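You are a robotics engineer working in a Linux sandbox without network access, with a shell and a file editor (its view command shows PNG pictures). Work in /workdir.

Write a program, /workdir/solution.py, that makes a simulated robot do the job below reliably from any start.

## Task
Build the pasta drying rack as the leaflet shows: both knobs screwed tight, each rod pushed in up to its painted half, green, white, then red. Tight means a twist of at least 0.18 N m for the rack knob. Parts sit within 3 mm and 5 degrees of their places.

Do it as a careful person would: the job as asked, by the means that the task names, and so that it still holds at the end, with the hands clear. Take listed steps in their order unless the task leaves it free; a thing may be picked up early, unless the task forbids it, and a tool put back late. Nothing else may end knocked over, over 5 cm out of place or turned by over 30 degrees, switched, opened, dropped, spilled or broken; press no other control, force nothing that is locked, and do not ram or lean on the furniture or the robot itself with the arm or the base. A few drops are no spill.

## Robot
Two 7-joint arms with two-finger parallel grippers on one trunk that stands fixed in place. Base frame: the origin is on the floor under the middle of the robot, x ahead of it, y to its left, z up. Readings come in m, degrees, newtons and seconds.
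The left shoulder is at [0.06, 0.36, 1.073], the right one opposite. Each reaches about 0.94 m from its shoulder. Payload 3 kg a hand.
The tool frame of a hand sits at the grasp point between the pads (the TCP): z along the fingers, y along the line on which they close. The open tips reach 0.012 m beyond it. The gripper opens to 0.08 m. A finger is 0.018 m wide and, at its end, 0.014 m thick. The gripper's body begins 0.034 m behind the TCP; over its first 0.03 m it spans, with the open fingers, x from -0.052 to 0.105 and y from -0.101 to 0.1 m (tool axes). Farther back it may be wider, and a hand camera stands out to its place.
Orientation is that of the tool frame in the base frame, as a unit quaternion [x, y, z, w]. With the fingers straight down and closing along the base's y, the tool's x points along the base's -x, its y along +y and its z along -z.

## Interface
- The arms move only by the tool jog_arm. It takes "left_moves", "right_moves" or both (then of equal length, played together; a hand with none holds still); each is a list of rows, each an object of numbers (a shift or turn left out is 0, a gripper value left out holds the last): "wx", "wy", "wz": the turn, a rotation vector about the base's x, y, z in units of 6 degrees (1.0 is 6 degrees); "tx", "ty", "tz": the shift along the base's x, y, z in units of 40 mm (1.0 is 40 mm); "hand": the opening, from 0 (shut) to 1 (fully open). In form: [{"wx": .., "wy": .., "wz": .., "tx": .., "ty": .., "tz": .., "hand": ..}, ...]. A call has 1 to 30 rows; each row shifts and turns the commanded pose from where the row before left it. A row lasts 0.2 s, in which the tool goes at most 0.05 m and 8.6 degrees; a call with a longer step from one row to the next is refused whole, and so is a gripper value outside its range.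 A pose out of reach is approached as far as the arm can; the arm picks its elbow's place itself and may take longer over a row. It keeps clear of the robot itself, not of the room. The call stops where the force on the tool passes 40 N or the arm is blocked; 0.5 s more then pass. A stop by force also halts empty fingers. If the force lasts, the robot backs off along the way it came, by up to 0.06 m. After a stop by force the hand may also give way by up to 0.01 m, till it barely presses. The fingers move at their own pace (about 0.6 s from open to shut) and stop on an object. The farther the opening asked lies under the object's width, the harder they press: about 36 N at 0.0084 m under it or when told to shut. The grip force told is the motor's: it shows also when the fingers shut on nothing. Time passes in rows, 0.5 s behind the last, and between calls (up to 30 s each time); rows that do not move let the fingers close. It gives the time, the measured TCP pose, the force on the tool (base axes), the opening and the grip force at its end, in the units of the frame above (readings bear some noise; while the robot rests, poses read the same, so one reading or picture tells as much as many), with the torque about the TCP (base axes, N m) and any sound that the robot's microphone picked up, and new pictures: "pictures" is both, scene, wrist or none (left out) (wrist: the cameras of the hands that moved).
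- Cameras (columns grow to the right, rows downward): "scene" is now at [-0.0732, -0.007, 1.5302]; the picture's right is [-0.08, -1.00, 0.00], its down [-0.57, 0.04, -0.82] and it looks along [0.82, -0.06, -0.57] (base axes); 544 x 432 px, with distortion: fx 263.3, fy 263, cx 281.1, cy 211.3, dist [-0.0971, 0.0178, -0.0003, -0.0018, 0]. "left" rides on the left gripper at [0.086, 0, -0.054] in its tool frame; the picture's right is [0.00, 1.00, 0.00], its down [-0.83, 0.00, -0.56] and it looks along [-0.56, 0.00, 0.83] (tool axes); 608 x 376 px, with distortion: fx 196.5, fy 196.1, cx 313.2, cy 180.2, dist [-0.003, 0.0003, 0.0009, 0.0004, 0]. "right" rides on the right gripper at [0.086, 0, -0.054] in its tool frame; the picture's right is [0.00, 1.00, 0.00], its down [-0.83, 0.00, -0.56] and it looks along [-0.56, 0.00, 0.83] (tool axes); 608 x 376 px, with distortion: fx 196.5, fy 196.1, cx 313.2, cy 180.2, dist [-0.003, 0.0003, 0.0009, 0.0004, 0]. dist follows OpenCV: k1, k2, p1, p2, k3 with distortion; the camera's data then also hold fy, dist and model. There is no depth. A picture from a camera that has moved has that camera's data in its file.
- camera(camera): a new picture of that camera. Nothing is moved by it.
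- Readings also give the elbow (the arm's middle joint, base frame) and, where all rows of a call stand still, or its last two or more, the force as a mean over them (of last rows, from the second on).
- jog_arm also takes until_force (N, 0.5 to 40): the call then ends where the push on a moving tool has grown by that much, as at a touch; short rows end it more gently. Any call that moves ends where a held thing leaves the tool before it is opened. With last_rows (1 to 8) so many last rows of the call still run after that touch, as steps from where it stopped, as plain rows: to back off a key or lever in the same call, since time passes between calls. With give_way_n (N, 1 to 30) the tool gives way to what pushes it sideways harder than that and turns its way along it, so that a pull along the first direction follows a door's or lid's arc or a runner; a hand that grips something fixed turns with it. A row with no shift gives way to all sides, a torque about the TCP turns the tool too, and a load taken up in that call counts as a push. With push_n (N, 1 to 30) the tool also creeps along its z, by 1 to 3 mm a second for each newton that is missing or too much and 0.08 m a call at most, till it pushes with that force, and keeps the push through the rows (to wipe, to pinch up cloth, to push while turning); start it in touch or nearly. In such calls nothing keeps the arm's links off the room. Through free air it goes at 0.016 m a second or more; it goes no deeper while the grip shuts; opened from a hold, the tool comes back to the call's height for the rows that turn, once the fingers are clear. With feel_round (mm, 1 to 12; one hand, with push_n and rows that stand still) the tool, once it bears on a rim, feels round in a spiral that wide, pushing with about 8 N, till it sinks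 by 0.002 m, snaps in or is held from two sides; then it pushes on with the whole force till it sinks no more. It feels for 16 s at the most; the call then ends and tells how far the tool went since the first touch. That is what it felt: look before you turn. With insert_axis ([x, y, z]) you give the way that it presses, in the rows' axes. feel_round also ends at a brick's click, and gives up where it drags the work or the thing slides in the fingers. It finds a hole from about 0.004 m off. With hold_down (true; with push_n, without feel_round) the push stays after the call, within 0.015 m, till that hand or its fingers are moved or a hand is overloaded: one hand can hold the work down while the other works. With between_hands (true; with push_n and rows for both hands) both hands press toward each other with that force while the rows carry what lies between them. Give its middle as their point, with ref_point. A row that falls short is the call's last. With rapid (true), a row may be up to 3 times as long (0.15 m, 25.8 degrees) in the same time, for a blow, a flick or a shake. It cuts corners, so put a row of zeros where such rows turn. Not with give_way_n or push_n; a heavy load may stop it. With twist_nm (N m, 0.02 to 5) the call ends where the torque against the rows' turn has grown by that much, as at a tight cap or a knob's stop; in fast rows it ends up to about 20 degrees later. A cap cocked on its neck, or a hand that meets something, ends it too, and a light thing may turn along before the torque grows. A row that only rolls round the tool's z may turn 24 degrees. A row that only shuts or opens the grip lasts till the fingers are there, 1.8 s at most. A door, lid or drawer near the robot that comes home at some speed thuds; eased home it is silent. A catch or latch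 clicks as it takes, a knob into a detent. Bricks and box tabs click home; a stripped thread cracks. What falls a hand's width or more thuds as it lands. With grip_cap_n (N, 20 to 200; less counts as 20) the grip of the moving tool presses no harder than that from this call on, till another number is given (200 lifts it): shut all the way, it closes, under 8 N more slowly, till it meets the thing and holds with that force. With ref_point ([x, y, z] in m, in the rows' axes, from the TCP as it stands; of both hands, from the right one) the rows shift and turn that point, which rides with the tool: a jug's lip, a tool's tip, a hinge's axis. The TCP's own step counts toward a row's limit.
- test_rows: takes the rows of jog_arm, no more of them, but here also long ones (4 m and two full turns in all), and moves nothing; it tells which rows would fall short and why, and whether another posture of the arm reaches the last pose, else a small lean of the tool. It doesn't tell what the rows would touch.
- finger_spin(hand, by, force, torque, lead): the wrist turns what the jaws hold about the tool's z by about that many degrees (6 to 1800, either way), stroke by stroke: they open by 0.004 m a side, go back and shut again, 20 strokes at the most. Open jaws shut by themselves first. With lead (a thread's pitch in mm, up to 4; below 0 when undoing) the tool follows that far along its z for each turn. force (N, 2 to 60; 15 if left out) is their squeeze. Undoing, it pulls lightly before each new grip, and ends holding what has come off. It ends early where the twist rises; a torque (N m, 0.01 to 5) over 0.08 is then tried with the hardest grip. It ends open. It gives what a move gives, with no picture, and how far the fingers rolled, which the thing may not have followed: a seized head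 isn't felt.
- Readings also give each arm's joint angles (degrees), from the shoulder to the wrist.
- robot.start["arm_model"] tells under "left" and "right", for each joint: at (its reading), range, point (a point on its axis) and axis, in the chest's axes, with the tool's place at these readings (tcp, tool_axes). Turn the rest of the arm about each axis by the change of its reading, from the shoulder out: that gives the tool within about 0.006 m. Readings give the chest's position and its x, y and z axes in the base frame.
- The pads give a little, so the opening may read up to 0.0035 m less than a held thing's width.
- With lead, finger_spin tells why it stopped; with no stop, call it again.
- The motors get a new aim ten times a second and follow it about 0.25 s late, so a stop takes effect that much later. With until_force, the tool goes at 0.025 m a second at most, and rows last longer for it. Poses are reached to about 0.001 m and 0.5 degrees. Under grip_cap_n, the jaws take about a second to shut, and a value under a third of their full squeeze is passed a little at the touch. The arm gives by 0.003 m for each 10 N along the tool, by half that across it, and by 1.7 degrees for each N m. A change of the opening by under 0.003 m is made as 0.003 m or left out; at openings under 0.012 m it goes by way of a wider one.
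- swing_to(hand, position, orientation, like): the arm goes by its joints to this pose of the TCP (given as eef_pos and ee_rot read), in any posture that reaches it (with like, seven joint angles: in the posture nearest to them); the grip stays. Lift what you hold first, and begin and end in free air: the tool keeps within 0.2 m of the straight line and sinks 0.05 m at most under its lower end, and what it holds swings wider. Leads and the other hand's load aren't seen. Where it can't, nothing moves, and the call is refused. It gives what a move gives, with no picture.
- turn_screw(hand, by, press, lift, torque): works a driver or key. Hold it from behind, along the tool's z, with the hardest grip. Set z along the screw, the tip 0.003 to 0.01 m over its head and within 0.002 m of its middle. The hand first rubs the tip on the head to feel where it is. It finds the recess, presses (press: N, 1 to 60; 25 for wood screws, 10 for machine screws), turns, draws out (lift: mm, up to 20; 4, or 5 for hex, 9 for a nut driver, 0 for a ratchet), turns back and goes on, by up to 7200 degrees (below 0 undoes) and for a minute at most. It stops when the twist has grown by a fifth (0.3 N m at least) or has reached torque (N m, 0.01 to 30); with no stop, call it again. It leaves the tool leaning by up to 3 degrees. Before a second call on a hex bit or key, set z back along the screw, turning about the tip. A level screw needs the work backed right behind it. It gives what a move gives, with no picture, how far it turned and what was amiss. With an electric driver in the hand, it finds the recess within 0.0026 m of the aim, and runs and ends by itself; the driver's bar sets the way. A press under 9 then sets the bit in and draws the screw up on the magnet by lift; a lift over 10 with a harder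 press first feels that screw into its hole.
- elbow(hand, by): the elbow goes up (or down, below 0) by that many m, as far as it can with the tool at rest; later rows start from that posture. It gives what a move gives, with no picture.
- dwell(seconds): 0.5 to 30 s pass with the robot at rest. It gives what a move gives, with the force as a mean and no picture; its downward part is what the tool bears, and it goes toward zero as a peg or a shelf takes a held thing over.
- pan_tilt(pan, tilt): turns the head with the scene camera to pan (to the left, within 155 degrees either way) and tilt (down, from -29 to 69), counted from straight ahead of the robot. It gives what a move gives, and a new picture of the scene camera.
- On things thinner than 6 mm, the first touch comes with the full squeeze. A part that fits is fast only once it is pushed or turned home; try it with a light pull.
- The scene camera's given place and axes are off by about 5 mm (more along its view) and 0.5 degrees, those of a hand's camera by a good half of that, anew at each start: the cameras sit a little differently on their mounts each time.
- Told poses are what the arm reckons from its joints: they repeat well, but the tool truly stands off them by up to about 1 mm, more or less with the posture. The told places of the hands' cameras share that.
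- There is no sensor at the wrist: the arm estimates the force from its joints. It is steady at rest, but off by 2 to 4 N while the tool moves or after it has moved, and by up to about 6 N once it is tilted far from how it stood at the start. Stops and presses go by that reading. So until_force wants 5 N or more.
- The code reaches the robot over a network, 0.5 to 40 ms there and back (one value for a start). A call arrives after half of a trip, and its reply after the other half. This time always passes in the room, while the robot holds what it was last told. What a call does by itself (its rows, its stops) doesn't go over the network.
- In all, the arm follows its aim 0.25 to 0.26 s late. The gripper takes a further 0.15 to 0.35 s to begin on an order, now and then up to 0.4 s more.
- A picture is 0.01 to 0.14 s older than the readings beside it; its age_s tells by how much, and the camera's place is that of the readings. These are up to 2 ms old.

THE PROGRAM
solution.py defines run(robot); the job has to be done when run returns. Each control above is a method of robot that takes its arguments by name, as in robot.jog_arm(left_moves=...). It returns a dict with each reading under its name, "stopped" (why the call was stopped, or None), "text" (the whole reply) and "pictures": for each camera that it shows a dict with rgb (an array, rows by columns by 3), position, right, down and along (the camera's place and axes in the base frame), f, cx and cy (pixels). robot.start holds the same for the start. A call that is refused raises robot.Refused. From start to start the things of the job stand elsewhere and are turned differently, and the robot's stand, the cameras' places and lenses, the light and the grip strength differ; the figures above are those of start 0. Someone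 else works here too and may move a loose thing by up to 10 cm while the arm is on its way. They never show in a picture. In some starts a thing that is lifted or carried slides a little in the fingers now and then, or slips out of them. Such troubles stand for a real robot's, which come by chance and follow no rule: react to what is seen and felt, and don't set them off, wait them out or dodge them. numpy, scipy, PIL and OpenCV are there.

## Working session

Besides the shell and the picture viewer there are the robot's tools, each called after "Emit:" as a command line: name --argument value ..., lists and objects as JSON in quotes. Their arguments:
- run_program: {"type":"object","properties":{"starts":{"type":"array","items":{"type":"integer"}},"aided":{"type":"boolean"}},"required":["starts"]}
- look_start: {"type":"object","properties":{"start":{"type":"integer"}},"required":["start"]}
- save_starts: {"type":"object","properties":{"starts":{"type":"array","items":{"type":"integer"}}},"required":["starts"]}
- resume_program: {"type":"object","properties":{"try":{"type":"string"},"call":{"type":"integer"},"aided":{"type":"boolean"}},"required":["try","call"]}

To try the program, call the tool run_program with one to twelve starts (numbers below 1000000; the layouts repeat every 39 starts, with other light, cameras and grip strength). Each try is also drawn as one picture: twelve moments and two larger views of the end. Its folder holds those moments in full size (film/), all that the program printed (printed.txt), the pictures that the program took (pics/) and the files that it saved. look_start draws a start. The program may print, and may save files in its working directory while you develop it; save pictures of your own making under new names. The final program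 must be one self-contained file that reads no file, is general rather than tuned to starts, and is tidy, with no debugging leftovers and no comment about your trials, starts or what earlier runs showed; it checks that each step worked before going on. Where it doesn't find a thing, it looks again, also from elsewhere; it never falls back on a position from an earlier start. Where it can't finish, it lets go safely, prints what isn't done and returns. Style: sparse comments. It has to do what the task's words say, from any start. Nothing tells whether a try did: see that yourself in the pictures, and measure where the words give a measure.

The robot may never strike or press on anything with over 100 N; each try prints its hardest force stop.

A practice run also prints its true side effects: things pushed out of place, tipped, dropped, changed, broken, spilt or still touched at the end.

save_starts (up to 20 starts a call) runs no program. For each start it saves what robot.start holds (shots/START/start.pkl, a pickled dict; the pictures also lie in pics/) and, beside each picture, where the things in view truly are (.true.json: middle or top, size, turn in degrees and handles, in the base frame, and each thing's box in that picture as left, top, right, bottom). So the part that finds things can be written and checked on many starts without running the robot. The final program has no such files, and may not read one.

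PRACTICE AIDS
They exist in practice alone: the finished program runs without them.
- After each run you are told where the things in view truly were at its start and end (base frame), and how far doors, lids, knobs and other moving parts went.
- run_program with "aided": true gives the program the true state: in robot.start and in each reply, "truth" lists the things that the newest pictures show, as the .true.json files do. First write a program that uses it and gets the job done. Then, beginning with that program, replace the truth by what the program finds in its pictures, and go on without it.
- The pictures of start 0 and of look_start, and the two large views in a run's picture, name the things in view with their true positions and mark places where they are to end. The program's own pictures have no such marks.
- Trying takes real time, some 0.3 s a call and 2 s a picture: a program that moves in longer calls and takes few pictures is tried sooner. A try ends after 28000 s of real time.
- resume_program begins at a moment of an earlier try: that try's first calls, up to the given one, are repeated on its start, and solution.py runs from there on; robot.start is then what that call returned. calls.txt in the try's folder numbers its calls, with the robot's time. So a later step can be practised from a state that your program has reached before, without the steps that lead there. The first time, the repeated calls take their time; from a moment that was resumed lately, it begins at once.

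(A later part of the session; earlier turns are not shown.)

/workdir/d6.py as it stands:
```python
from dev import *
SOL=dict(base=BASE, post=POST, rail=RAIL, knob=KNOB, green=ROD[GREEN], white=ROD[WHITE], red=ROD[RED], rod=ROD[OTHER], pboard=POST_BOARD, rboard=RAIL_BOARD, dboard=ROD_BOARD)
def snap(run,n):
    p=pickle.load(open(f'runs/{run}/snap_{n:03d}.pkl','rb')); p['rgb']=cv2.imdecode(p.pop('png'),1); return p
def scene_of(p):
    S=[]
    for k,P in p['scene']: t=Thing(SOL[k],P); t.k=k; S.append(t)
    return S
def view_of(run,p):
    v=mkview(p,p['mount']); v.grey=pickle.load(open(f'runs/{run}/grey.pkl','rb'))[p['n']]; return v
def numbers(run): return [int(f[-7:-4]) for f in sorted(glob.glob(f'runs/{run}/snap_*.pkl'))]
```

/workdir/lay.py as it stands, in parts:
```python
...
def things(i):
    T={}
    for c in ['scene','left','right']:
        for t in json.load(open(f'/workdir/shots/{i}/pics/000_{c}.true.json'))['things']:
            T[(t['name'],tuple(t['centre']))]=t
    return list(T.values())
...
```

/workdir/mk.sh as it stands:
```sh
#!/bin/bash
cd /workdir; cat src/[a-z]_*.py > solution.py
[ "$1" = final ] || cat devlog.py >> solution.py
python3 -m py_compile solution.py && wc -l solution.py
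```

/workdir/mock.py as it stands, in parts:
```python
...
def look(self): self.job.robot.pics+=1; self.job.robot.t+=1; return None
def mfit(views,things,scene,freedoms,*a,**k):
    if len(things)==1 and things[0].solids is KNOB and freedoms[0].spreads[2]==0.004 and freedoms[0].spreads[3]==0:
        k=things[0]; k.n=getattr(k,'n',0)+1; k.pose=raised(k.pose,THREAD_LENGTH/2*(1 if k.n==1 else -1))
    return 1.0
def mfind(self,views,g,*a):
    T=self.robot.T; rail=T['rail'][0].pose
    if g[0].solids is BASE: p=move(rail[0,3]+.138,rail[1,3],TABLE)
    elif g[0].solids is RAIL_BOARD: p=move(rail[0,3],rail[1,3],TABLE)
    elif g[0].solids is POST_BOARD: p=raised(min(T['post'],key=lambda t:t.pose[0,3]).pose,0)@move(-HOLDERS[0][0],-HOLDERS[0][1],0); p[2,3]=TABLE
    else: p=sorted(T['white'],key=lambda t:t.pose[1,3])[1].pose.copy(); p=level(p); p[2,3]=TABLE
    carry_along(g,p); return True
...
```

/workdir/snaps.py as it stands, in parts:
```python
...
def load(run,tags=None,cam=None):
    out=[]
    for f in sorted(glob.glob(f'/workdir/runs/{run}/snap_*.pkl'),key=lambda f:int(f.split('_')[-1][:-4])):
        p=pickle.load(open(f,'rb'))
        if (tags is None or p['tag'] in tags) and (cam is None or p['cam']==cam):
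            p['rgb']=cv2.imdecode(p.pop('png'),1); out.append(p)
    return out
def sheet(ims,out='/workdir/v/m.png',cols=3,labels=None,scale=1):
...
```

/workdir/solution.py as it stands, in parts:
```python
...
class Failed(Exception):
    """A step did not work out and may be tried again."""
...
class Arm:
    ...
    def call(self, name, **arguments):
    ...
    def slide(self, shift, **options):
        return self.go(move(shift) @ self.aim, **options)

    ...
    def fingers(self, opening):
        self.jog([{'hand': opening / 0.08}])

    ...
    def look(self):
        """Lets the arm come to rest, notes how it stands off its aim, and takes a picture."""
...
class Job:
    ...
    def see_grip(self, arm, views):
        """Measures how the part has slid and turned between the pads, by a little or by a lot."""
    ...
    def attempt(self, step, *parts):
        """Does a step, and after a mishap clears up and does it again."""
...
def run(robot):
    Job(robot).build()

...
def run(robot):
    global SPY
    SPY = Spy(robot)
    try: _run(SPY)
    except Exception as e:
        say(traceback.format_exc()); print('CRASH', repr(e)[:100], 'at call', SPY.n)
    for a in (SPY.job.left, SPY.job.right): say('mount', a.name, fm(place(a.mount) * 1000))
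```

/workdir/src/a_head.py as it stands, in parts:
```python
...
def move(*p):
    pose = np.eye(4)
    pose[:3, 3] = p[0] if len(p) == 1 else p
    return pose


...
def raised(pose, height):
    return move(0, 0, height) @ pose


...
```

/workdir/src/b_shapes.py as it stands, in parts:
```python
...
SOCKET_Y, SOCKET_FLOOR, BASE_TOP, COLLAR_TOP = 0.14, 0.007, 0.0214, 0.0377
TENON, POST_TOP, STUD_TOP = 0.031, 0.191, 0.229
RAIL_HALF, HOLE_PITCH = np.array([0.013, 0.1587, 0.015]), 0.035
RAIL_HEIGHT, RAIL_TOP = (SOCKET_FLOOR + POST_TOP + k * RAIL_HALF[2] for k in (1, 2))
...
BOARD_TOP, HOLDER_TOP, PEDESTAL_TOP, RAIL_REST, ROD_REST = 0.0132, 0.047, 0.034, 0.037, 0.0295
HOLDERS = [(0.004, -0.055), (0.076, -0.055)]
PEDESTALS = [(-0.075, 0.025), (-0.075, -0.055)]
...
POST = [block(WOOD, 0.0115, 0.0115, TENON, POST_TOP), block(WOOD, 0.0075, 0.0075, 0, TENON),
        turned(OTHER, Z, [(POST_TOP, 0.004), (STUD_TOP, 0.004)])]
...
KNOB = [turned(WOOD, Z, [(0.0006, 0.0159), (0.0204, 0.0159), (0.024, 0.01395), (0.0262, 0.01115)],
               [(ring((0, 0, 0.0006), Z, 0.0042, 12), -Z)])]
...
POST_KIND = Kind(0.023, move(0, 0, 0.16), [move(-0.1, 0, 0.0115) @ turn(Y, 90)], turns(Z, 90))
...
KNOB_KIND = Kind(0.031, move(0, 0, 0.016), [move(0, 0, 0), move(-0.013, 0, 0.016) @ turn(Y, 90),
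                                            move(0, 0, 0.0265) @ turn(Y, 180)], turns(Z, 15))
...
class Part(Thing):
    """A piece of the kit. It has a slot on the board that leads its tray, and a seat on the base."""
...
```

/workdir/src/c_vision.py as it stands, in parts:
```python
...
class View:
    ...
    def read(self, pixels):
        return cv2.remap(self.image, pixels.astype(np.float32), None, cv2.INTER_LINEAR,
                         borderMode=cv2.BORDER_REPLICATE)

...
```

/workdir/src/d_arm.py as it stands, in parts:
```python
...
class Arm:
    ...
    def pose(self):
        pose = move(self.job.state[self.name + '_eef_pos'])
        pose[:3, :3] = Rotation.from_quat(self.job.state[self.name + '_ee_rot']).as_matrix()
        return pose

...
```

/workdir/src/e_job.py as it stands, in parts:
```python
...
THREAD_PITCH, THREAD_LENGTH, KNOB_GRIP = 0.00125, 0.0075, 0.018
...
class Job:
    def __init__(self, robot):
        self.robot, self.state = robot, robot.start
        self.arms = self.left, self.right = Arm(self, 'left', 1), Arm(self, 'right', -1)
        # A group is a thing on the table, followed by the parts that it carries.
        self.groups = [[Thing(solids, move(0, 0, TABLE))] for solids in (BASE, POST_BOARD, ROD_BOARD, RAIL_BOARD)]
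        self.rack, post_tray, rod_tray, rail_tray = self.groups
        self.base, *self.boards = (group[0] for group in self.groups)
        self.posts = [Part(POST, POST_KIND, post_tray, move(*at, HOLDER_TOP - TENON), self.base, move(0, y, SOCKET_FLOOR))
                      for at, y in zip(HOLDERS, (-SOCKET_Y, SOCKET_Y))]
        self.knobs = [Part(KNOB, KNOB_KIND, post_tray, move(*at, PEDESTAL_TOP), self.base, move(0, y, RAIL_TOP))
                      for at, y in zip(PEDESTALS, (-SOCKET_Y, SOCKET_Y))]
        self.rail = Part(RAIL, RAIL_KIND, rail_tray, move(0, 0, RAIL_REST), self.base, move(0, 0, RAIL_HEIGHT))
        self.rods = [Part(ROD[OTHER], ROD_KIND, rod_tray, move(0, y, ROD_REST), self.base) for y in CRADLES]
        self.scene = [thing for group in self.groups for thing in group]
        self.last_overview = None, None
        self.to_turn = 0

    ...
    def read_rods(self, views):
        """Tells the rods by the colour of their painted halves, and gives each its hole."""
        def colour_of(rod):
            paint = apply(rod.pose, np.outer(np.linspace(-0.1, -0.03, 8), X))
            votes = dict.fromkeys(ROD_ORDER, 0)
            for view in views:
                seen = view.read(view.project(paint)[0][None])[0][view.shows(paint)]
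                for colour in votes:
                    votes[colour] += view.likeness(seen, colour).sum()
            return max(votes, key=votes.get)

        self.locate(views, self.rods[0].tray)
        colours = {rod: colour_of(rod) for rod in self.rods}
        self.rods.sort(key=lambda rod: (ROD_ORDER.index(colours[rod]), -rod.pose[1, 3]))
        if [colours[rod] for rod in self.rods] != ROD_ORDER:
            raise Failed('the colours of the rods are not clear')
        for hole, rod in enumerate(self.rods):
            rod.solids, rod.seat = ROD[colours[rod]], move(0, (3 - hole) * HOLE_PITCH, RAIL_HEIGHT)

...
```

```bash
cd /workdir; python3 - <<'EOF'
def sub(path, a, b):
    s=open(path).read(); assert s.count(a)==1,(path,a,s.count(a)); open(path,'w').write(s.replace(a,b))
sub('src/e_job.py',"""        self.posts = [Part(POST, POST_KIND, post_tray, move(*at, HOLDER_TOP - TENON), self.base, move(0, y, SOCKET_FLOOR))
                      for at, y in zip(HOLDERS, (-SOCKET_Y, SOCKET_Y))]
        self.knobs = [Part(KNOB, KNOB_KIND, post_tray, move(*at, PEDESTAL_TOP), self.base, move(0, y, RAIL_TOP))
                      for at, y in zip(PEDESTALS, (-SOCKET_Y, SOCKET_Y))]
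""","""        self.posts, self.knobs = (
            [Part(solids, kind, post_tray, move(*at, slot_height), self.base, move(0, y, seat_height))
             for at, y in zip(slots, (-SOCKET_Y, SOCKET_Y))]
            for solids, kind, slots, slot_height, seat_height in (
                (POST, POST_KIND, HOLDERS, HOLDER_TOP - TENON, SOCKET_FLOOR),
                (KNOB, KNOB_KIND, PEDESTALS, PEDESTAL_TOP, RAIL_TOP)))
""")
s=open('mock.py').read()
a=s.index("def mfit"); b=s.index("def mfind")
s=s[:a]+'''def mfit(views,things,scene,freedoms,*a,**k):
    if len(things)==1 and things[0].solids is KNOB and freedoms[0].spreads[2]==0.004 and freedoms[0].spreads[3]==0:
        k=things[0]; k.n=getattr(k,'n',0)+1; k.pose=raised(k.pose,THREAD_LENGTH/2*(1 if k.n==1 else -1))
    return 1.0
'''+s[b:]
s=s.replace("""-rod.pose[1, 3]))
""","""-rod.pose[1, 3]))
    for hole,rod in enumerate(self.rods): rod.seat=move(0,(3-hole)*HOLE_PITCH,RAIL_HEIGHT)
""")
open('mock.py','w').write(s)
EOF
./mk.sh; export OMP_NUM_THREADS=1; time python3 mock.py 0 7 13 28 2>&1 | tail -40
```

```text
1325 solution.py
The rack is built.
0: 906s 374c 103p; The rack is built.
7: 939s 386c 105p; The rack is built.
13: 910s 369c 103p; The rack is built.
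28: 985s 422c 105p; 
draw_base_near:974<<lambda>:1247 finger base 1 [(0, 7)]
enter_rod:1168<set_rod:1204 held g rail 4 [(-13, 0), (-13, 7), (-13, 13)]
enter_rod:1168<set_rod:1204 held r rail 4 [(-13, 0), (-13, 7), (-13, 13)]
enter_rod:1168<set_rod:1204 held w rail 4 [(-13, 0), (-13, 7), (-13, 13)]
enter_rod:1176<set_rod:1204 held g rail 4 [(-12, 0), (-12, 7), (-12, 13)]
enter_rod:1176<set_rod:1204 held r rail 4 [(-12, 0), (-12, 7), (-12, 13)]
enter_rod:1176<set_rod:1204 held w rail 4 [(-12, 0), (-12, 7), (-12, 13)]
enter_rod:1177<set_rod:1204 held g rail 4 [(-13, 28), (-12, 0), (-12, 7)]
enter_rod:1177<set_rod:1204 held r rail 4 [(-12, 0), (-12, 7), (-12, 13)]
enter_rod:1177<set_rod:1204 held w rail 4 [(-12, 0), (-12, 7), (-12, 13)]
enter_rod:1178<set_rod:1204 finger w 2 [(1, 13), (1, 28)]
pick:792<set_rail:1008 body post 2 [(5, 7), (5, 28)]
pick:797<set_rail:1008 body post 2 [(5, 7), (5, 28)]
pick:797<set_rail:1008 body rail 4 [(-8, 0), (-8, 7), (-8, 13)]
pick:797<start_knob:1035 body pb 2 [(8, 0), (8, 7)]
pick:797<start_knob:1035 table 2 [(11, 0), (11, 7)]
pick:798<set_rail:1008 body post 2 [(5, 7), (5, 28)]
pick:798<set_rail:1008 body rail 4 [(-8, 0), (-8, 7), (-8, 13)]
pick:798<start_knob:1035 body pb 2 [(8, 0), (8, 7)]
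pick:798<start_knob:1035 table 2 [(11, 0), (11, 7)]
put_down:849<set_post:997 held post base 4 [(-10, 0), (-10, 7), (-10, 13)]
put_down:849<set_rail:1014 held rail post 4 [(0, 0), (0, 7), (0, 13)]
set_post:990<<lambda>:1247 held post pb 4 [(-7, 0), (-7, 7), (-7, 13)]
set_rail:1009<<lambda>:1247 body post 2 [(5, 7), (5, 28)]
set_rail:1012<<lambda>:1247 body post 1 [(5, 7)]
set_rail:1015<<lambda>:1247 body rail 4 [(-8, 0), (-8, 7), (-8, 13)]
start_knob:1042<set_knob:1075 held knob post 4 [(0, 0), (0, 7), (0, 13)]
start_knob:1043<set_knob:1075 held knob post 4 [(0, 0), (0, 7), (0, 13)]
stroke:1093<set_knob:1101 body rail 1 [(4, 13)]
stroke:1096<set_knob:1101 body rail 1 [(4, 13)]
real	0m22.991s
user	0m22.739s
sys	0m0.168s
```

```bash
cd /workdir; cat > mkdrop.py <<'EOF'
# dev only: builds a solution.py that lets go of a part on purpose, to practise the recovery
import pickle,sys,subprocess
plan=eval(open(sys.argv[1]).read())
key={}
for i,v in plan.items():
    d=pickle.load(open(f'shots/{i}/start.pkl','rb')); key[tuple(d['left_eef_pos'])]=v
subprocess.run(['./mk.sh'])
open('solution.py','a').write('''
PLAN=%r
def drop_build(self):
    what,index,shift=PLAN[tuple(self.robot.start['left_eef_pos'])]
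    assert self.attempt(self.survey)
    part=dict(post=self.posts,knob=self.knobs,rail=[self.rail],rod=self.rods)[what][index]
    take=dict(post=self.set_post,knob=self.start_knob,rail=self.set_rail,rod=self.fetch_rod)[what]
    class Done(Exception): pass
    pick=Job.pick; count=[0]
    def picked(job,arm,p,*a,**k):
        pick(job,arm,p,*a,**k)
        if sys._getframe(1).f_code.co_name=='retrieve': return
        count[0]+=1
        arm.slide(shift[2]*Z if count[0]==1 else 0.04*Z,step=0.015)
        if count[0]>1:
            job.see_grip(arm,[arm.look()]); raise Done
        if any(shift[:2]): arm.slide(np.array([*shift[:2],0]),step=0.02)
        arm.held=None; arm.fingers(min(arm.opening+0.012,0.08)); arm.call('dwell',seconds=1); arm.fingers(0)
        raise Failed('let go on purpose')
    Job.pick=picked
    try: print(what,shift,'gave up',self.attempt(take,part))
    except Done: print(what,shift,'recovered')
Job.build=drop_build
'''%key)
EOF
cat > plan1.txt <<'EOF'
{0:('post',0,(0,0,0.075)),7:('post',1,(-0.03,-0.07,0.075)),2:('post',0,(-0.03,-0.16,0.1)),
 3:('knob',0,(0,0,0.04)),9:('knob',1,(-0.02,0.01,0.04)),5:('knob',0,(0.02,-0.03,0.2)),
 6:('rail',0,(0,0,0.05)),16:('rail',0,(-0.05,0,0.06)),
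 8:('rod',0,(0,0,0.04)),1:('rod',3,(0,0.018,0.04)),10:('rod',5,(-0.09,0.0,0.14)),23:('rod',2,(-0.09,0.17,0.16))}
EOF
python3 mkdrop.py plan1.txt; python3 -m py_compile solution.py
```

```text
1325 solution.py
```

Emit:
run_program --starts '[0,7,2,3,9,5,6,16,8,1,10,23]' --aided true

```text
start 0: the program ran to its end; ended at 70 s after 56 calls; force stops 0; side effects: rack post0 is still touched; picture: runs/018_start0/film.png
truly, at the start (base frame, m): rack post middle [0.739, 0.298, 0.89], turned -90.0 degrees; rack post middle [0.811, 0.298, 0.89], turned -90.0 degrees; rack rail middle [0.682, 0.033, 0.797], turned -90.0 degrees; green drying rod middle [0.715, -0.21, 0.79], turned -91.0 degrees; green drying rod middle [0.712, -0.352, 0.79], turned -91.0 degrees; white drying rod middle [0.715, -0.174, 0.79], turned -91.0 degrees; white drying rod middle [0.714, -0.282, 0.79], turned -91.0 degrees; white drying rod middle [0.712, -0.39, 0.79], turned -91.0 degrees; red drying rod middle [0.714, -0.246, 0.79], turned -91.0 degrees; red drying rod middle [0.713, -0.318, 0.79], turned -91.0 degrees; rack knob middle [0.66, 0.378, 0.807], turned -90.0 degrees; rack knob middle [0.66, 0.298, 0.807], turned -90.0 degrees; rail board middle [0.682, 0.033, 0.771], turned -90.0 degrees; pasta rack base middle [0.82, 0.033, 0.779], turned -90.0 degrees; post board middle [0.735, 0.353, 0.783], turned -90.0 degrees; rod board middle [0.714, -0.281, 0.774], turned -91.0 degrees
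truly, at the end (base frame, m): rack post middle [0.74, 0.298, 0.931], turned -90.0 degrees; rack post middle [0.811, 0.298, 0.89], turned -90.0 degrees; rack rail middle [0.682, 0.033, 0.797], turned -90.0 degrees; green drying rod middle [0.715, -0.21, 0.79], turned -91.0 degrees; green drying rod middle [0.712, -0.352, 0.79], turned -91.0 degrees; white drying rod middle [0.715, -0.174, 0.79], turned -91.0 degrees; white drying rod middle [0.714, -0.282, 0.79], turned -91.0 degrees; white drying rod middle [0.712, -0.39, 0.79], turned -91.0 degrees; red drying rod middle [0.714, -0.246, 0.79], turned -91.0 degrees; red drying rod middle [0.713, -0.318, 0.79], turned -91.0 degrees; rack knob middle [0.66, 0.378, 0.807], turned -90.0 degrees; rack knob middle [0.66, 0.298, 0.807], turned -90.0 degrees; post board middle [0.735, 0.353, 0.783], turned -90.0 degrees; rail board middle [0.682, 0.033, 0.771], turned -90.0 degrees; pasta rack base middle [0.82, 0.033, 0.779], turned -90.0 degrees; pasta rack leaflet middle [1.045, 0.033, 0.893], turned -90.0 degrees
Trouble: let go on purpose
post (0, 0, 0.075) recovered

start 7: the program ran to its end; ended at 108 s after 82 calls; force stops 0; side effects: none; picture: runs/018_start7/film.png
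truly, at the start (base frame, m): rack post middle [0.789, 0.298, 0.89], turned -90.0 degrees; rack post middle [0.861, 0.298, 0.89], turned -90.0 degrees; rack rail middle [0.732, 0.033, 0.797], turned -90.0 degrees; green drying rod middle [0.808, -0.21, 0.79], turned -89.0 degrees; green drying rod middle [0.809, -0.352, 0.79], turned -89.0 degrees; white drying rod middle [0.807, -0.174, 0.79], turned -89.0 degrees; white drying rod middle [0.808, -0.282, 0.79], turned -89.0 degrees; white drying rod middle [0.81, -0.39, 0.79], turned -89.0 degrees; red drying rod middle [0.808, -0.246, 0.79], turned -89.0 degrees; red drying rod middle [0.809, -0.318, 0.79], turned -89.0 degrees; rack knob middle [0.71, 0.378, 0.807], turned -90.0 degrees; rack knob middle [0.71, 0.298, 0.807], turned -90.0 degrees; post board middle [0.785, 0.353, 0.783], turned -90.0 degrees; rod board middle [0.808, -0.281, 0.774], turned -89.0 degrees; rail board middle [0.732, 0.033, 0.771], turned -90.0 degrees
truly, at the end (base frame, m): rack post middle [0.789, 0.298, 0.89], turned -90.0 degrees; rack post middle [0.832, 0.228, 0.874], turned -91.0 degrees; rack rail middle [0.732, 0.033, 0.797], turned -90.0 degrees; green drying rod middle [0.808, -0.21, 0.79], turned -89.0 degrees; green drying rod middle [0.809, -0.352, 0.79], turned -89.0 degrees; white drying rod middle [0.807, -0.174, 0.79], turned -89.0 degrees; white drying rod middle [0.808, -0.282, 0.79], turned -89.0 degrees; white drying rod middle [0.81, -0.39, 0.79], turned -89.0 degrees; red drying rod middle [0.808, -0.246, 0.79], turned -89.0 degrees; red drying rod middle [0.809, -0.318, 0.79], turned -89.0 degrees; rack knob middle [0.71, 0.378, 0.807], turned -90.0 degrees; rack knob middle [0.71, 0.298, 0.807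], turned -90.0 degrees; post board middle [0.785, 0.353, 0.783], turned -90.0 degrees; rail board middle [0.732, 0.033, 0.771], turned -90.0 degrees; pasta rack base middle [0.87, 0.033, 0.779], turned -90.0 degrees; pasta rack leaflet middle [1.095, 0.033, 0.893], turned -90.0 degrees
Trouble: let go on purpose
Trouble: a part lies where it cannot be taken
Trouble: a part lies where it cannot be taken
Trouble: a part lies where it cannot be taken
Trouble: a part lies where it cannot be taken
post (-0.03, -0.07, 0.075) gave up False

start 2: the program ran to its end; ended at 115 s after 86 calls; force stops 0; side effects: none; picture: runs/018_start2/film.png
truly, at the start (base frame, m): rack post middle [0.739, 0.498, 0.89], turned -90.0 degrees; rack post middle [0.811, 0.498, 0.89], turned -90.0 degrees; rack rail middle [0.682, 0.233, 0.797], turned -90.0 degrees; green drying rod middle [0.735, -0.016, 0.79], turned -90.0 degrees; green drying rod middle [0.735, -0.158, 0.79], turned -90.0 degrees; white drying rod middle [0.735, 0.02, 0.79], turned -90.0 degrees; white drying rod middle [0.735, -0.088, 0.79], turned -90.0 degrees; white drying rod middle [0.735, -0.196, 0.79], turned -90.0 degrees; red drying rod middle [0.735, -0.052, 0.79], turned -90.0 degrees; red drying rod middle [0.735, -0.124, 0.79], turned -90.0 degrees; rack knob middle [0.66, 0.578, 0.807], turned -90.0 degrees; rack knob middle [0.66, 0.498, 0.807], turned -90.0 degrees; rod board middle [0.735, -0.087, 0.774], turned -90.0 degrees; rail board middle [0.682, 0.233, 0.771], turned -90.0 degrees
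truly, at the end (base frame, m): rack post middle [0.71, 0.339, 0.888], turned -90.0 degrees; rack post middle [0.811, 0.498, 0.89], turned -90.0 degrees; rack rail middle [0.682, 0.233, 0.797], turned -90.0 degrees; green drying rod middle [0.735, -0.016, 0.79], turned -90.0 degrees; green drying rod middle [0.735, -0.158, 0.79], turned -90.0 degrees; white drying rod middle [0.735, 0.02, 0.79], turned -90.0 degrees; white drying rod middle [0.735, -0.088, 0.79], turned -90.0 degrees; white drying rod middle [0.735, -0.196, 0.79], turned -90.0 degrees; red drying rod middle [0.735, -0.052, 0.79], turned -90.0 degrees; red drying rod middle [0.735, -0.124, 0.79], turned -90.0 degrees; rack knob middle [0.66, 0.578, 0.807], turned -90.0 degrees; rack knob middle [0.66, 0.498, 0.807], turned -90.0 degrees; post board middle [0.735, 0.553, 0.783], turned -90.0 degrees; rail board middle [0.682, 0.233, 0.771], turned -90.0 degrees; pasta rack base middle [0.82, 0.233, 0.779], turned -90.0 degrees
Trouble: let go on purpose
Trouble: a part lies where it cannot be taken
Trouble: a part lies where it cannot be taken
Trouble: a part is not where it was
Trouble: a part lies where it cannot be taken
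post (-0.03, -0.16, 0.1) gave up False

start 3: the program ran to its end; ended at 68 s after 56 calls; force stops 0; side effects: rack knob0 is still touched; picture: runs/018_start3/film.png
truly, at the start (base frame, m): rack post middle [0.739, 0.398, 0.89], turned -90.0 degrees; rack post middle [0.811, 0.398, 0.89], turned -90.0 degrees; rack rail middle [0.682, 0.133, 0.797], turned -90.0 degrees; green drying rod middle [0.731, -0.107, 0.79], turned -90.0 degrees; green drying rod middle [0.731, -0.249, 0.79], turned -90.0 degrees; white drying rod middle [0.731, -0.071, 0.79], turned -90.0 degrees; white drying rod middle [0.731, -0.179, 0.79], turned -90.0 degrees; white drying rod middle [0.731, -0.287, 0.79], turned -90.0 degrees; red drying rod middle [0.731, -0.143, 0.79], turned -90.0 degrees; red drying rod middle [0.731, -0.215, 0.79], turned -90.0 degrees; rack knob middle [0.66, 0.478, 0.807], turned -90.0 degrees; rack knob middle [0.66, 0.398, 0.807], turned -90.0 degrees; rod board middle [0.731, -0.178, 0.774], turned -90.0 degrees; rail board middle [0.682, 0.133, 0.771], turned -90.0 degrees; post board middle [0.735, 0.453, 0.783], turned -90.0 degrees
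truly, at the end (base frame, m): rack post middle [0.739, 0.398, 0.89], turned -90.0 degrees; rack post middle [0.811, 0.398, 0.89], turned -90.0 degrees; rack rail middle [0.682, 0.133, 0.797], turned -90.0 degrees; green drying rod middle [0.731, -0.107, 0.79], turned -90.0 degrees; green drying rod middle [0.731, -0.249, 0.79], turned -90.0 degrees; white drying rod middle [0.731, -0.071, 0.79], turned -90.0 degrees; white drying rod middle [0.731, -0.179, 0.79], turned -90.0 degrees; white drying rod middle [0.731, -0.287, 0.79], turned -90.0 degrees; red drying rod middle [0.731, -0.143, 0.79], turned -90.0 degrees; red drying rod middle [0.731, -0.215, 0.79], turned -90.0 degrees; rack knob middle [0.66, 0.477, 0.848], turned -90.0 degrees; rack knob middle [0.66, 0.398, 0.807], turned -90.0 degrees; post board middle [0.735, 0.453, 0.783], turned -90.0 degrees; rail board middle [0.682, 0.133, 0.771], turned -90.0 degrees; pasta rack base middle [0.82, 0.133, 0.779], turned -90.0 degrees
Trouble: let go on purpose
knob (0, 0, 0.04) recovered

start 9: the program ran to its end; ended at 110 s after 82 calls; force stops 1, the hardest at 40 N; side effects: rack post0 is still touched; picture: runs/018_start9/film.png
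truly, at the start (base frame, m): rack post middle [0.78, 0.345, 0.89], turned -89.0 degrees; rack post middle [0.852, 0.346, 0.89], turned -89.0 degrees; rack rail middle [0.732, 0.083, 0.797], turned -90.0 degrees; green drying rod middle [0.769, -0.158, 0.79], turned -88.0 degrees; green drying rod middle [0.773, -0.3, 0.79], turned -88.0 degrees; white drying rod middle [0.768, -0.122, 0.79], turned -88.0 degrees; white drying rod middle [0.771, -0.23, 0.79], turned -88.0 degrees; white drying rod middle [0.774, -0.338, 0.79], turned -88.0 degrees; red drying rod middle [0.77, -0.194, 0.79], turned -88.0 degrees; red drying rod middle [0.772, -0.266, 0.79], turned -88.0 degrees; rack knob middle [0.699, 0.423, 0.807], turned -89.0 degrees; rack knob middle [0.701, 0.343, 0.807], turned -89.0 degrees; rail board middle [0.732, 0.083, 0.771], turned -90.0 degrees; rod board middle [0.771, -0.229, 0.774], turned -88.0 degrees; post board middle [0.774, 0.399, 0.783], turned -89.0 degrees; pasta rack base middle [0.87, 0.083, 0.779], turned -90.0 degrees
truly, at the end (base frame, m): rack post middle [0.78, 0.345, 0.89], turned -88.0 degrees; rack post middle [0.852, 0.346, 0.89], turned -89.0 degrees; rack rail middle [0.732, 0.083, 0.797], turned -90.0 degrees; green drying rod middle [0.769, -0.158, 0.79], turned -88.0 degrees; green drying rod middle [0.773, -0.3, 0.79], turned -88.0 degrees; white drying rod middle [0.768, -0.122, 0.79], turned -88.0 degrees; white drying rod middle [0.771, -0.23, 0.79], turned -88.0 degrees; white drying rod middle [0.774, -0.338, 0.79], turned -88.0 degrees; red drying rod middle [0.77, -0.194, 0.79], turned -88.0 degrees; red drying rod middle [0.772, -0.266, 0.79], turned -88.0 degrees; rack knob middle [0.699, 0.423, 0.807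], turned -89.0 degrees; rack knob middle [0.68, 0.353, 0.807], turned -89.0 degrees; post board middle [0.774, 0.399, 0.783], turned -89.0 degrees; rail board middle [0.732, 0.083, 0.771], turned -90.0 degrees; pasta rack base middle [0.87, 0.083, 0.779], turned -90.0 degrees; pasta rack leaflet middle [1.095, 0.083, 0.893], turned -90.0 degrees
Trouble: let go on purpose
Trouble: a part lies where it cannot be taken
Trouble: a part lies where it cannot be taken
Trouble: a part lies where it cannot be taken
Trouble: the left arm was stopped
knob (-0.02, 0.01, 0.04) gave up False

start 5: the program ran to its end; ended at 109 s after 81 calls; force stops 0; side effects: none; picture: runs/018_start5/film.png
truly, at the start (base frame, m): rack post middle [0.739, 0.298, 0.89], turned -90.0 degrees; rack post middle [0.811, 0.298, 0.89], turned -90.0 degrees; rack rail middle [0.682, 0.033, 0.797], turned -90.0 degrees; green drying rod middle [0.706, -0.207, 0.79], turned -91.0 degrees; green drying rod middle [0.702, -0.349, 0.79], turned -91.0 degrees; white drying rod middle [0.707, -0.171, 0.79], turned -91.0 degrees; white drying rod middle [0.704, -0.279, 0.79], turned -91.0 degrees; white drying rod middle [0.701, -0.387, 0.79], turned -91.0 degrees; red drying rod middle [0.705, -0.243, 0.79], turned -91.0 degrees; red drying rod middle [0.703, -0.315, 0.79], turned -91.0 degrees; rack knob middle [0.66, 0.378, 0.807], turned -90.0 degrees; rack knob middle [0.66, 0.298, 0.807], turned -90.0 degrees; rod board middle [0.704, -0.278, 0.774], turned -91.0 degrees; rail board middle [0.682, 0.033, 0.771], turned -90.0 degrees; post board middle [0.735, 0.353, 0.783], turned -90.0 degrees; pasta rack base middle [0.82, 0.033, 0.779], turned -90.0 degrees
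truly, at the end (base frame, m): rack post middle [0.739, 0.298, 0.89], turned -90.0 degrees; rack post middle [0.811, 0.298, 0.89], turned -90.0 degrees; rack rail middle [0.682, 0.033, 0.797], turned -90.0 degrees; green drying rod middle [0.706, -0.207, 0.79], turned -91.0 degrees; green drying rod middle [0.702, -0.349, 0.79], turned -91.0 degrees; white drying rod middle [0.707, -0.171, 0.79], turned -91.0 degrees; white drying rod middle [0.704, -0.279, 0.79], turned -91.0 degrees; white drying rod middle [0.701, -0.387, 0.79], turned -91.0 degrees; red drying rod middle [0.705, -0.243, 0.79], turned -91.0 degrees; red drying rod middle [0.703, -0.315, 0.79], turned -91.0 degrees; rack knob middle [0.675, 0.34, 0.79], turned 4.0 degrees; rack knob middle [0.66, 0.298, 0.807], turned -90.0 degrees; post board middle [0.735, 0.353, 0.783], turned -90.0 degrees; rail board middle [0.682, 0.033, 0.771], turned -90.0 degrees
Trouble: let go on purpose
Trouble: a part lies where it cannot be taken
Trouble: a part lies where it cannot be taken
Trouble: a part lies where it cannot be taken
Trouble: a part lies where it cannot be taken
knob (0.02, -0.03, 0.2) gave up False

start 6: the program ran to its end; ended at 150 s after 98 calls; force stops 0; side effects: rack rail is still touched; picture: runs/018_start6/film.png
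truly, at the start (base frame, m): rack post middle [0.739, 0.348, 0.89], turned -90.0 degrees; rack post middle [0.811, 0.348, 0.89], turned -90.0 degrees; rack rail middle [0.682, 0.083, 0.797], turned -90.0 degrees; green drying rod middle [0.727, -0.164, 0.79], turned -90.0 degrees; green drying rod middle [0.726, -0.306, 0.79], turned -91.0 degrees; white drying rod middle [0.728, -0.128, 0.79], turned -90.0 degrees; white drying rod middle [0.727, -0.236, 0.79], turned -90.0 degrees; white drying rod middle [0.726, -0.344, 0.79], turned -90.0 degrees; red drying rod middle [0.727, -0.2, 0.79], turned -90.0 degrees; red drying rod middle [0.727, -0.272, 0.79], turned -90.0 degrees; rack knob middle [0.66, 0.428, 0.807], turned -90.0 degrees; rack knob middle [0.66, 0.348, 0.807], turned -90.0 degrees; rail board middle [0.682, 0.083, 0.771], turned -90.0 degrees; pasta rack base middle [0.82, 0.083, 0.779], turned -90.0 degrees; post board middle [0.735, 0.403, 0.783], turned -90.0 degrees; pasta rack leaflet middle [1.045, 0.083, 0.893], turned -90.0 degrees
truly, at the end (base frame, m): rack rail middle [0.682, 0.083, 0.837], turned -90.0 degrees; green drying rod middle [0.727, -0.164, 0.79], turned -90.0 degrees; green drying rod middle [0.726, -0.306, 0.79], turned -91.0 degrees; white drying rod middle [0.728, -0.128, 0.79], turned -90.0 degrees; white drying rod middle [0.727, -0.236, 0.79], turned -90.0 degrees; white drying rod middle [0.726, -0.344, 0.79], turned -90.0 degrees; red drying rod middle [0.727, -0.2, 0.79], turned -90.0 degrees; red drying rod middle [0.727, -0.272, 0.79], turned -90.0 degrees; rail board middle [0.682, 0.083, 0.771], turned -90.0 degrees; pasta rack base middle [0.82, 0.083, 0.779], turned -90.0 degrees; post board middle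 [0.735, 0.403, 0.783], turned -90.0 degrees; rod board middle [0.727, -0.235, 0.774], turned -90.0 degrees; pasta rack leaflet middle [1.045, 0.083, 0.893], turned -90.0 degrees
Trouble: let go on purpose
Trouble: a part slipped out of the fingers
rail (0, 0, 0.05) recovered

start 16: the program ran to its end; ended at 124 s after 81 calls; force stops 0; side effects: none; picture: runs/018_start16/film.png
truly, at the start (base frame, m): rack post middle [0.789, 0.448, 0.89], turned -90.0 degrees; rack post middle [0.861, 0.448, 0.89], turned -90.0 degrees; rack rail middle [0.732, 0.183, 0.797], turned -90.0 degrees; green drying rod middle [0.767, -0.06, 0.79], turned -92.0 degrees; green drying rod middle [0.762, -0.202, 0.79], turned -92.0 degrees; white drying rod middle [0.768, -0.024, 0.79], turned -92.0 degrees; white drying rod middle [0.764, -0.132, 0.79], turned -92.0 degrees; white drying rod middle [0.761, -0.24, 0.79], turned -92.0 degrees; red drying rod middle [0.765, -0.096, 0.79], turned -92.0 degrees; red drying rod middle [0.763, -0.168, 0.79], turned -92.0 degrees; rack knob middle [0.71, 0.528, 0.807], turned -90.0 degrees; rack knob middle [0.71, 0.448, 0.807], turned -90.0 degrees; rail board middle [0.732, 0.183, 0.771], turned -90.0 degrees
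truly, at the end (base frame, m): rack post middle [0.789, 0.448, 0.89], turned -90.0 degrees; rack post middle [0.861, 0.448, 0.89], turned -90.0 degrees; rack rail middle [0.681, 0.183, 0.775], turned -90.0 degrees; green drying rod middle [0.767, -0.06, 0.79], turned -92.0 degrees; green drying rod middle [0.762, -0.202, 0.79], turned -92.0 degrees; white drying rod middle [0.768, -0.024, 0.79], turned -92.0 degrees; white drying rod middle [0.764, -0.132, 0.79], turned -92.0 degrees; white drying rod middle [0.761, -0.24, 0.79], turned -92.0 degrees; red drying rod middle [0.765, -0.096, 0.79], turned -92.0 degrees; red drying rod middle [0.763, -0.168, 0.79], turned -92.0 degrees; rack knob middle [0.71, 0.528, 0.807], turned -90.0 degrees; rack knob middle [0.71, 0.448, 0.807], turned -90.0 degrees; rail board middle [0.733, 0.183, 0.771], turned -90.0 degrees; pasta rack base middle [0.87, 0.183, 0.779], turned -90.0 degrees; rod board middle [0.764, -0.131, 0.774], turned -92.0 degrees
Trouble: let go on purpose
Trouble: a part lies where it cannot be taken
Trouble: a part lies where it cannot be taken
Trouble: a part lies where it cannot be taken
Trouble: a part lies where it cannot be taken
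rail (-0.05, 0, 0.06) gave up False

start 8: the program ran to its end; ended at 72 s after 55 calls; force stops 0; side effects: rack rod0 is still touched; picture: runs/018_start8/film.png
truly, at the start (base frame, m): rack post middle [0.739, 0.298, 0.89], turned -90.0 degrees; rack post middle [0.811, 0.298, 0.89], turned -90.0 degrees; rack rail middle [0.682, 0.033, 0.797], turned -90.0 degrees; green drying rod middle [0.735, -0.216, 0.79], turned -90.0 degrees; green drying rod middle [0.735, -0.358, 0.79], turned -90.0 degrees; white drying rod middle [0.735, -0.18, 0.79], turned -90.0 degrees; white drying rod middle [0.735, -0.288, 0.79], turned -90.0 degrees; white drying rod middle [0.735, -0.396, 0.79], turned -90.0 degrees; red drying rod middle [0.735, -0.252, 0.79], turned -90.0 degrees; red drying rod middle [0.735, -0.324, 0.79], turned -90.0 degrees; rack knob middle [0.66, 0.378, 0.807], turned -90.0 degrees; rack knob middle [0.66, 0.298, 0.807], turned -90.0 degrees; rail board middle [0.682, 0.033, 0.771], turned -90.0 degrees; rod board middle [0.735, -0.287, 0.774], turned -90.0 degrees; post board middle [0.735, 0.353, 0.783], turned -90.0 degrees; pasta rack base middle [0.82, 0.033, 0.779], turned -90.0 degrees
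truly, at the end (base frame, m): rack post middle [0.739, 0.298, 0.89], turned -90.0 degrees; rack post middle [0.811, 0.298, 0.89], turned -90.0 degrees; rack rail middle [0.682, 0.033, 0.797], turned -90.0 degrees; green drying rod middle [0.737, -0.215, 0.83], turned -90.0 degrees; green drying rod middle [0.735, -0.358, 0.79], turned -90.0 degrees; white drying rod middle [0.735, -0.18, 0.79], turned -90.0 degrees; white drying rod middle [0.735, -0.288, 0.79], turned -90.0 degrees; white drying rod middle [0.735, -0.396, 0.79], turned -90.0 degrees; red drying rod middle [0.735, -0.252, 0.79], turned -90.0 degrees; red drying rod middle [0.735, -0.324, 0.79], turned -90.0 degrees; rack knob middle [0.66, 0.378, 0.807], turned -90.0 degrees; rack knob middle [0.66, 0.298, 0.807], turned -90.0 degrees; rod board middle [0.735, -0.287, 0.774], turned -90.0 degrees; rail board middle [0.682, 0.033, 0.771], turned -90.0 degrees; pasta rack base middle [0.82, 0.033, 0.779], turned -90.0 degrees; post board middle [0.735, 0.353, 0.783], turned -90.0 degrees
Trouble: let go on purpose
rod (0, 0, 0.04) recovered

start 1: the program ran to its end; ended at 108 s after 81 calls; force stops 0; side effects: none; picture: runs/018_start1/film.png
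truly, at the start (base frame, m): rack post middle [0.739, 0.298, 0.89], turned -90.0 degrees; rack post middle [0.811, 0.298, 0.89], turned -90.0 degrees; rack rail middle [0.682, 0.033, 0.797], turned -90.0 degrees; green drying rod middle [0.727, -0.205, 0.79], turned -89.0 degrees; green drying rod middle [0.729, -0.346, 0.79], turned -89.0 degrees; white drying rod middle [0.727, -0.169, 0.79], turned -89.0 degrees; white drying rod middle [0.728, -0.277, 0.79], turned -89.0 degrees; white drying rod middle [0.73, -0.385, 0.79], turned -89.0 degrees; red drying rod middle [0.728, -0.241, 0.79], turned -89.0 degrees; red drying rod middle [0.729, -0.313, 0.79], turned -89.0 degrees; rack knob middle [0.66, 0.378, 0.807], turned -90.0 degrees; rack knob middle [0.66, 0.298, 0.807], turned -90.0 degrees; post board middle [0.735, 0.353, 0.783], turned -90.0 degrees; rail board middle [0.682, 0.033, 0.771], turned -90.0 degrees; pasta rack base middle [0.82, 0.033, 0.779], turned -90.0 degrees; rod board middle [0.728, -0.276, 0.774], turned -89.0 degrees
truly, at the end (base frame, m): rack post middle [0.739, 0.298, 0.89], turned -90.0 degrees; rack post middle [0.811, 0.298, 0.89], turned -90.0 degrees; rack rail middle [0.682, 0.033, 0.797], turned -90.0 degrees; green drying rod middle [0.727, -0.205, 0.79], turned -89.0 degrees; green drying rod middle [0.729, -0.347, 0.79], turned -89.0 degrees; white drying rod middle [0.727, -0.169, 0.79], turned -89.0 degrees; white drying rod middle [0.729, -0.259, 0.786], turned -85.0 degrees; white drying rod middle [0.73, -0.385, 0.79], turned -89.0 degrees; red drying rod middle [0.728, -0.241, 0.79], turned -90.0 degrees; red drying rod middle [0.729, -0.313, 0.79], turned -89.0 degrees; rack knob middle [0.66, 0.378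, 0.807], turned -90.0 degrees; rack knob middle [0.66, 0.298, 0.807], turned -90.0 degrees; rod board middle [0.728, -0.276, 0.774], turned -89.0 degrees; post board middle [0.735, 0.353, 0.783], turned -90.0 degrees
Trouble: let go on purpose
Trouble: a part lies where it cannot be taken
Trouble: a part lies where it cannot be taken
Trouble: a part lies where it cannot be taken
Trouble: a part lies where it cannot be taken
rod (0, 0.018, 0.04) gave up False

start 10: the program ran to its end; ended at 116 s after 81 calls; force stops 0; side effects: none; picture: runs/018_start10/film.png
truly, at the start (base frame, m): rack post middle [0.739, 0.398, 0.89], turned -90.0 degrees; rack post middle [0.811, 0.398, 0.89], turned -90.0 degrees; rack rail middle [0.682, 0.133, 0.797], turned -90.0 degrees; green drying rod middle [0.735, -0.116, 0.79], turned -90.0 degrees; green drying rod middle [0.735, -0.258, 0.79], turned -90.0 degrees; white drying rod middle [0.735, -0.08, 0.79], turned -90.0 degrees; white drying rod middle [0.735, -0.188, 0.79], turned -90.0 degrees; white drying rod middle [0.735, -0.296, 0.79], turned -90.0 degrees; red drying rod middle [0.735, -0.152, 0.79], turned -90.0 degrees; red drying rod middle [0.735, -0.224, 0.79], turned -90.0 degrees; rack knob middle [0.66, 0.478, 0.807], turned -90.0 degrees; rack knob middle [0.66, 0.398, 0.807], turned -90.0 degrees; rail board middle [0.682, 0.133, 0.771], turned -90.0 degrees; rod board middle [0.735, -0.187, 0.774], turned -90.0 degrees
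truly, at the end (base frame, m): rack post middle [0.739, 0.398, 0.89], turned -90.0 degrees; rack post middle [0.811, 0.398, 0.89], turned -90.0 degrees; rack rail middle [0.682, 0.133, 0.797], turned -90.0 degrees; green drying rod middle [0.735, -0.117, 0.79], turned -90.0 degrees; green drying rod middle [0.735, -0.258, 0.79], turned -90.0 degrees; white drying rod middle [0.735, -0.081, 0.79], turned -90.0 degrees; white drying rod middle [0.735, -0.189, 0.79], turned -90.0 degrees; white drying rod middle [0.735, -0.297, 0.79], turned -90.0 degrees; red drying rod middle [0.645, -0.151, 0.793], turned -43.0 degrees; red drying rod middle [0.735, -0.225, 0.79], turned -90.0 degrees; rack knob middle [0.66, 0.478, 0.807], turned -90.0 degrees; rack knob middle [0.66, 0.398, 0.807], turned -90.0 degrees; rod board middle [0.735, -0.187, 0.774], turned -90.0 degrees; post board middle [0.735, 0.453, 0.783], turned -90.0 degrees
Trouble: let go on purpose
Trouble: a part lies where it cannot be taken
Trouble: a part lies where it cannot be taken
Trouble: a part lies where it cannot be taken
Trouble: a part lies where it cannot be taken
rod (-0.09, 0.0, 0.14) gave up False

start 23: the program ran to its end; ended at 254 s after 167 calls; force stops 0; side effects: none; picture: runs/018_start23/film.png
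truly, at the start (base frame, m): rack post middle [0.789, 0.398, 0.89], turned -90.0 degrees; rack post middle [0.861, 0.398, 0.89], turned -90.0 degrees; rack rail middle [0.732, 0.133, 0.797], turned -90.0 degrees; green drying rod middle [0.785, -0.116, 0.79], turned -90.0 degrees; green drying rod middle [0.785, -0.258, 0.79], turned -90.0 degrees; white drying rod middle [0.785, -0.08, 0.79], turned -90.0 degrees; white drying rod middle [0.785, -0.188, 0.79], turned -90.0 degrees; white drying rod middle [0.785, -0.296, 0.79], turned -90.0 degrees; red drying rod middle [0.785, -0.152, 0.79], turned -90.0 degrees; red drying rod middle [0.785, -0.224, 0.79], turned -90.0 degrees; rack knob middle [0.71, 0.478, 0.807], turned -90.0 degrees; rack knob middle [0.71, 0.398, 0.807], turned -90.0 degrees; rail board middle [0.732, 0.133, 0.771], turned -90.0 degrees; post board middle [0.785, 0.453, 0.783], turned -90.0 degrees; rod board middle [0.785, -0.187, 0.774], turned -90.0 degrees
truly, at the end (base frame, m): rack post middle [0.789, 0.398, 0.89], turned -90.0 degrees; rack post middle [0.861, 0.398, 0.89], turned -90.0 degrees; rack rail middle [0.732, 0.133, 0.797], turned -90.0 degrees; green drying rod middle [0.785, -0.117, 0.79], turned -90.0 degrees; green drying rod middle [0.785, -0.258, 0.79], turned -90.0 degrees; white drying rod middle [0.702, 0.066, 0.811], turned -15.0 degrees; white drying rod middle [0.785, -0.189, 0.79], turned -90.0 degrees; white drying rod middle [0.785, -0.297, 0.79], turned -90.0 degrees; red drying rod middle [0.785, -0.153, 0.79], turned -90.0 degrees; red drying rod middle [0.785, -0.225, 0.79], turned -90.0 degrees; rack knob middle [0.71, 0.478, 0.807], turned -90.0 degrees; rack knob middle [0.71, 0.398, 0.807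], turned -90.0 degrees; rod board middle [0.785, -0.188, 0.774], turned -90.0 degrees; post board middle [0.785, 0.453, 0.783], turned -90.0 degrees
Trouble: let go on purpose
Trouble: a part lies where it cannot be taken
Trouble: a part is lost
Trouble: a part is lost
Trouble: a part is lost
rod (-0.09, 0.17, 0.16) gave up False
```

```bash
cd /workdir; export OMP_NUM_THREADS=1; cat > r1.py <<'EOF'
from d6 import *
ims=[];L=[]
for run in sys.argv[1:]:
    ns=numbers(run); S=[snap(run,n) for n in ns]; k=[i for i,p in enumerate(S) if 'look_down' in p['tag']]
    p=S[k[0]]; ims.append(p['rgb'][:, 60:560]); L.append(run+' %d'%p['n'])
sheet(ims,cols=3,labels=L)
EOF
python3 r1.py 018_start7 018_start2 018_start9 018_start5 018_start16 018_start1 018_start10 018_start23; grep -n "FAILED" runs/018_start6/log.txt; grep -n "left the tool" runs/018_start6/log.txt | cut -c1-400
```

```text
35:FAILED let go on purpose
73:FAILED a part slipped out of the fingers
121:FAILED the rack or a board is not to be seen
72:51 t74 l drop_build/retrieve [678.7 101.3 855.0] e [-0.2 1.0 -7.5] [0.1 -0.0 0.1] F [-1 -0 0] Tz -0.11 o0.0 q [71 60 -62 95 59 64 91] stopped in row 6 (left hand): the held thing left the tool; the commanded pose is now the measured one
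```

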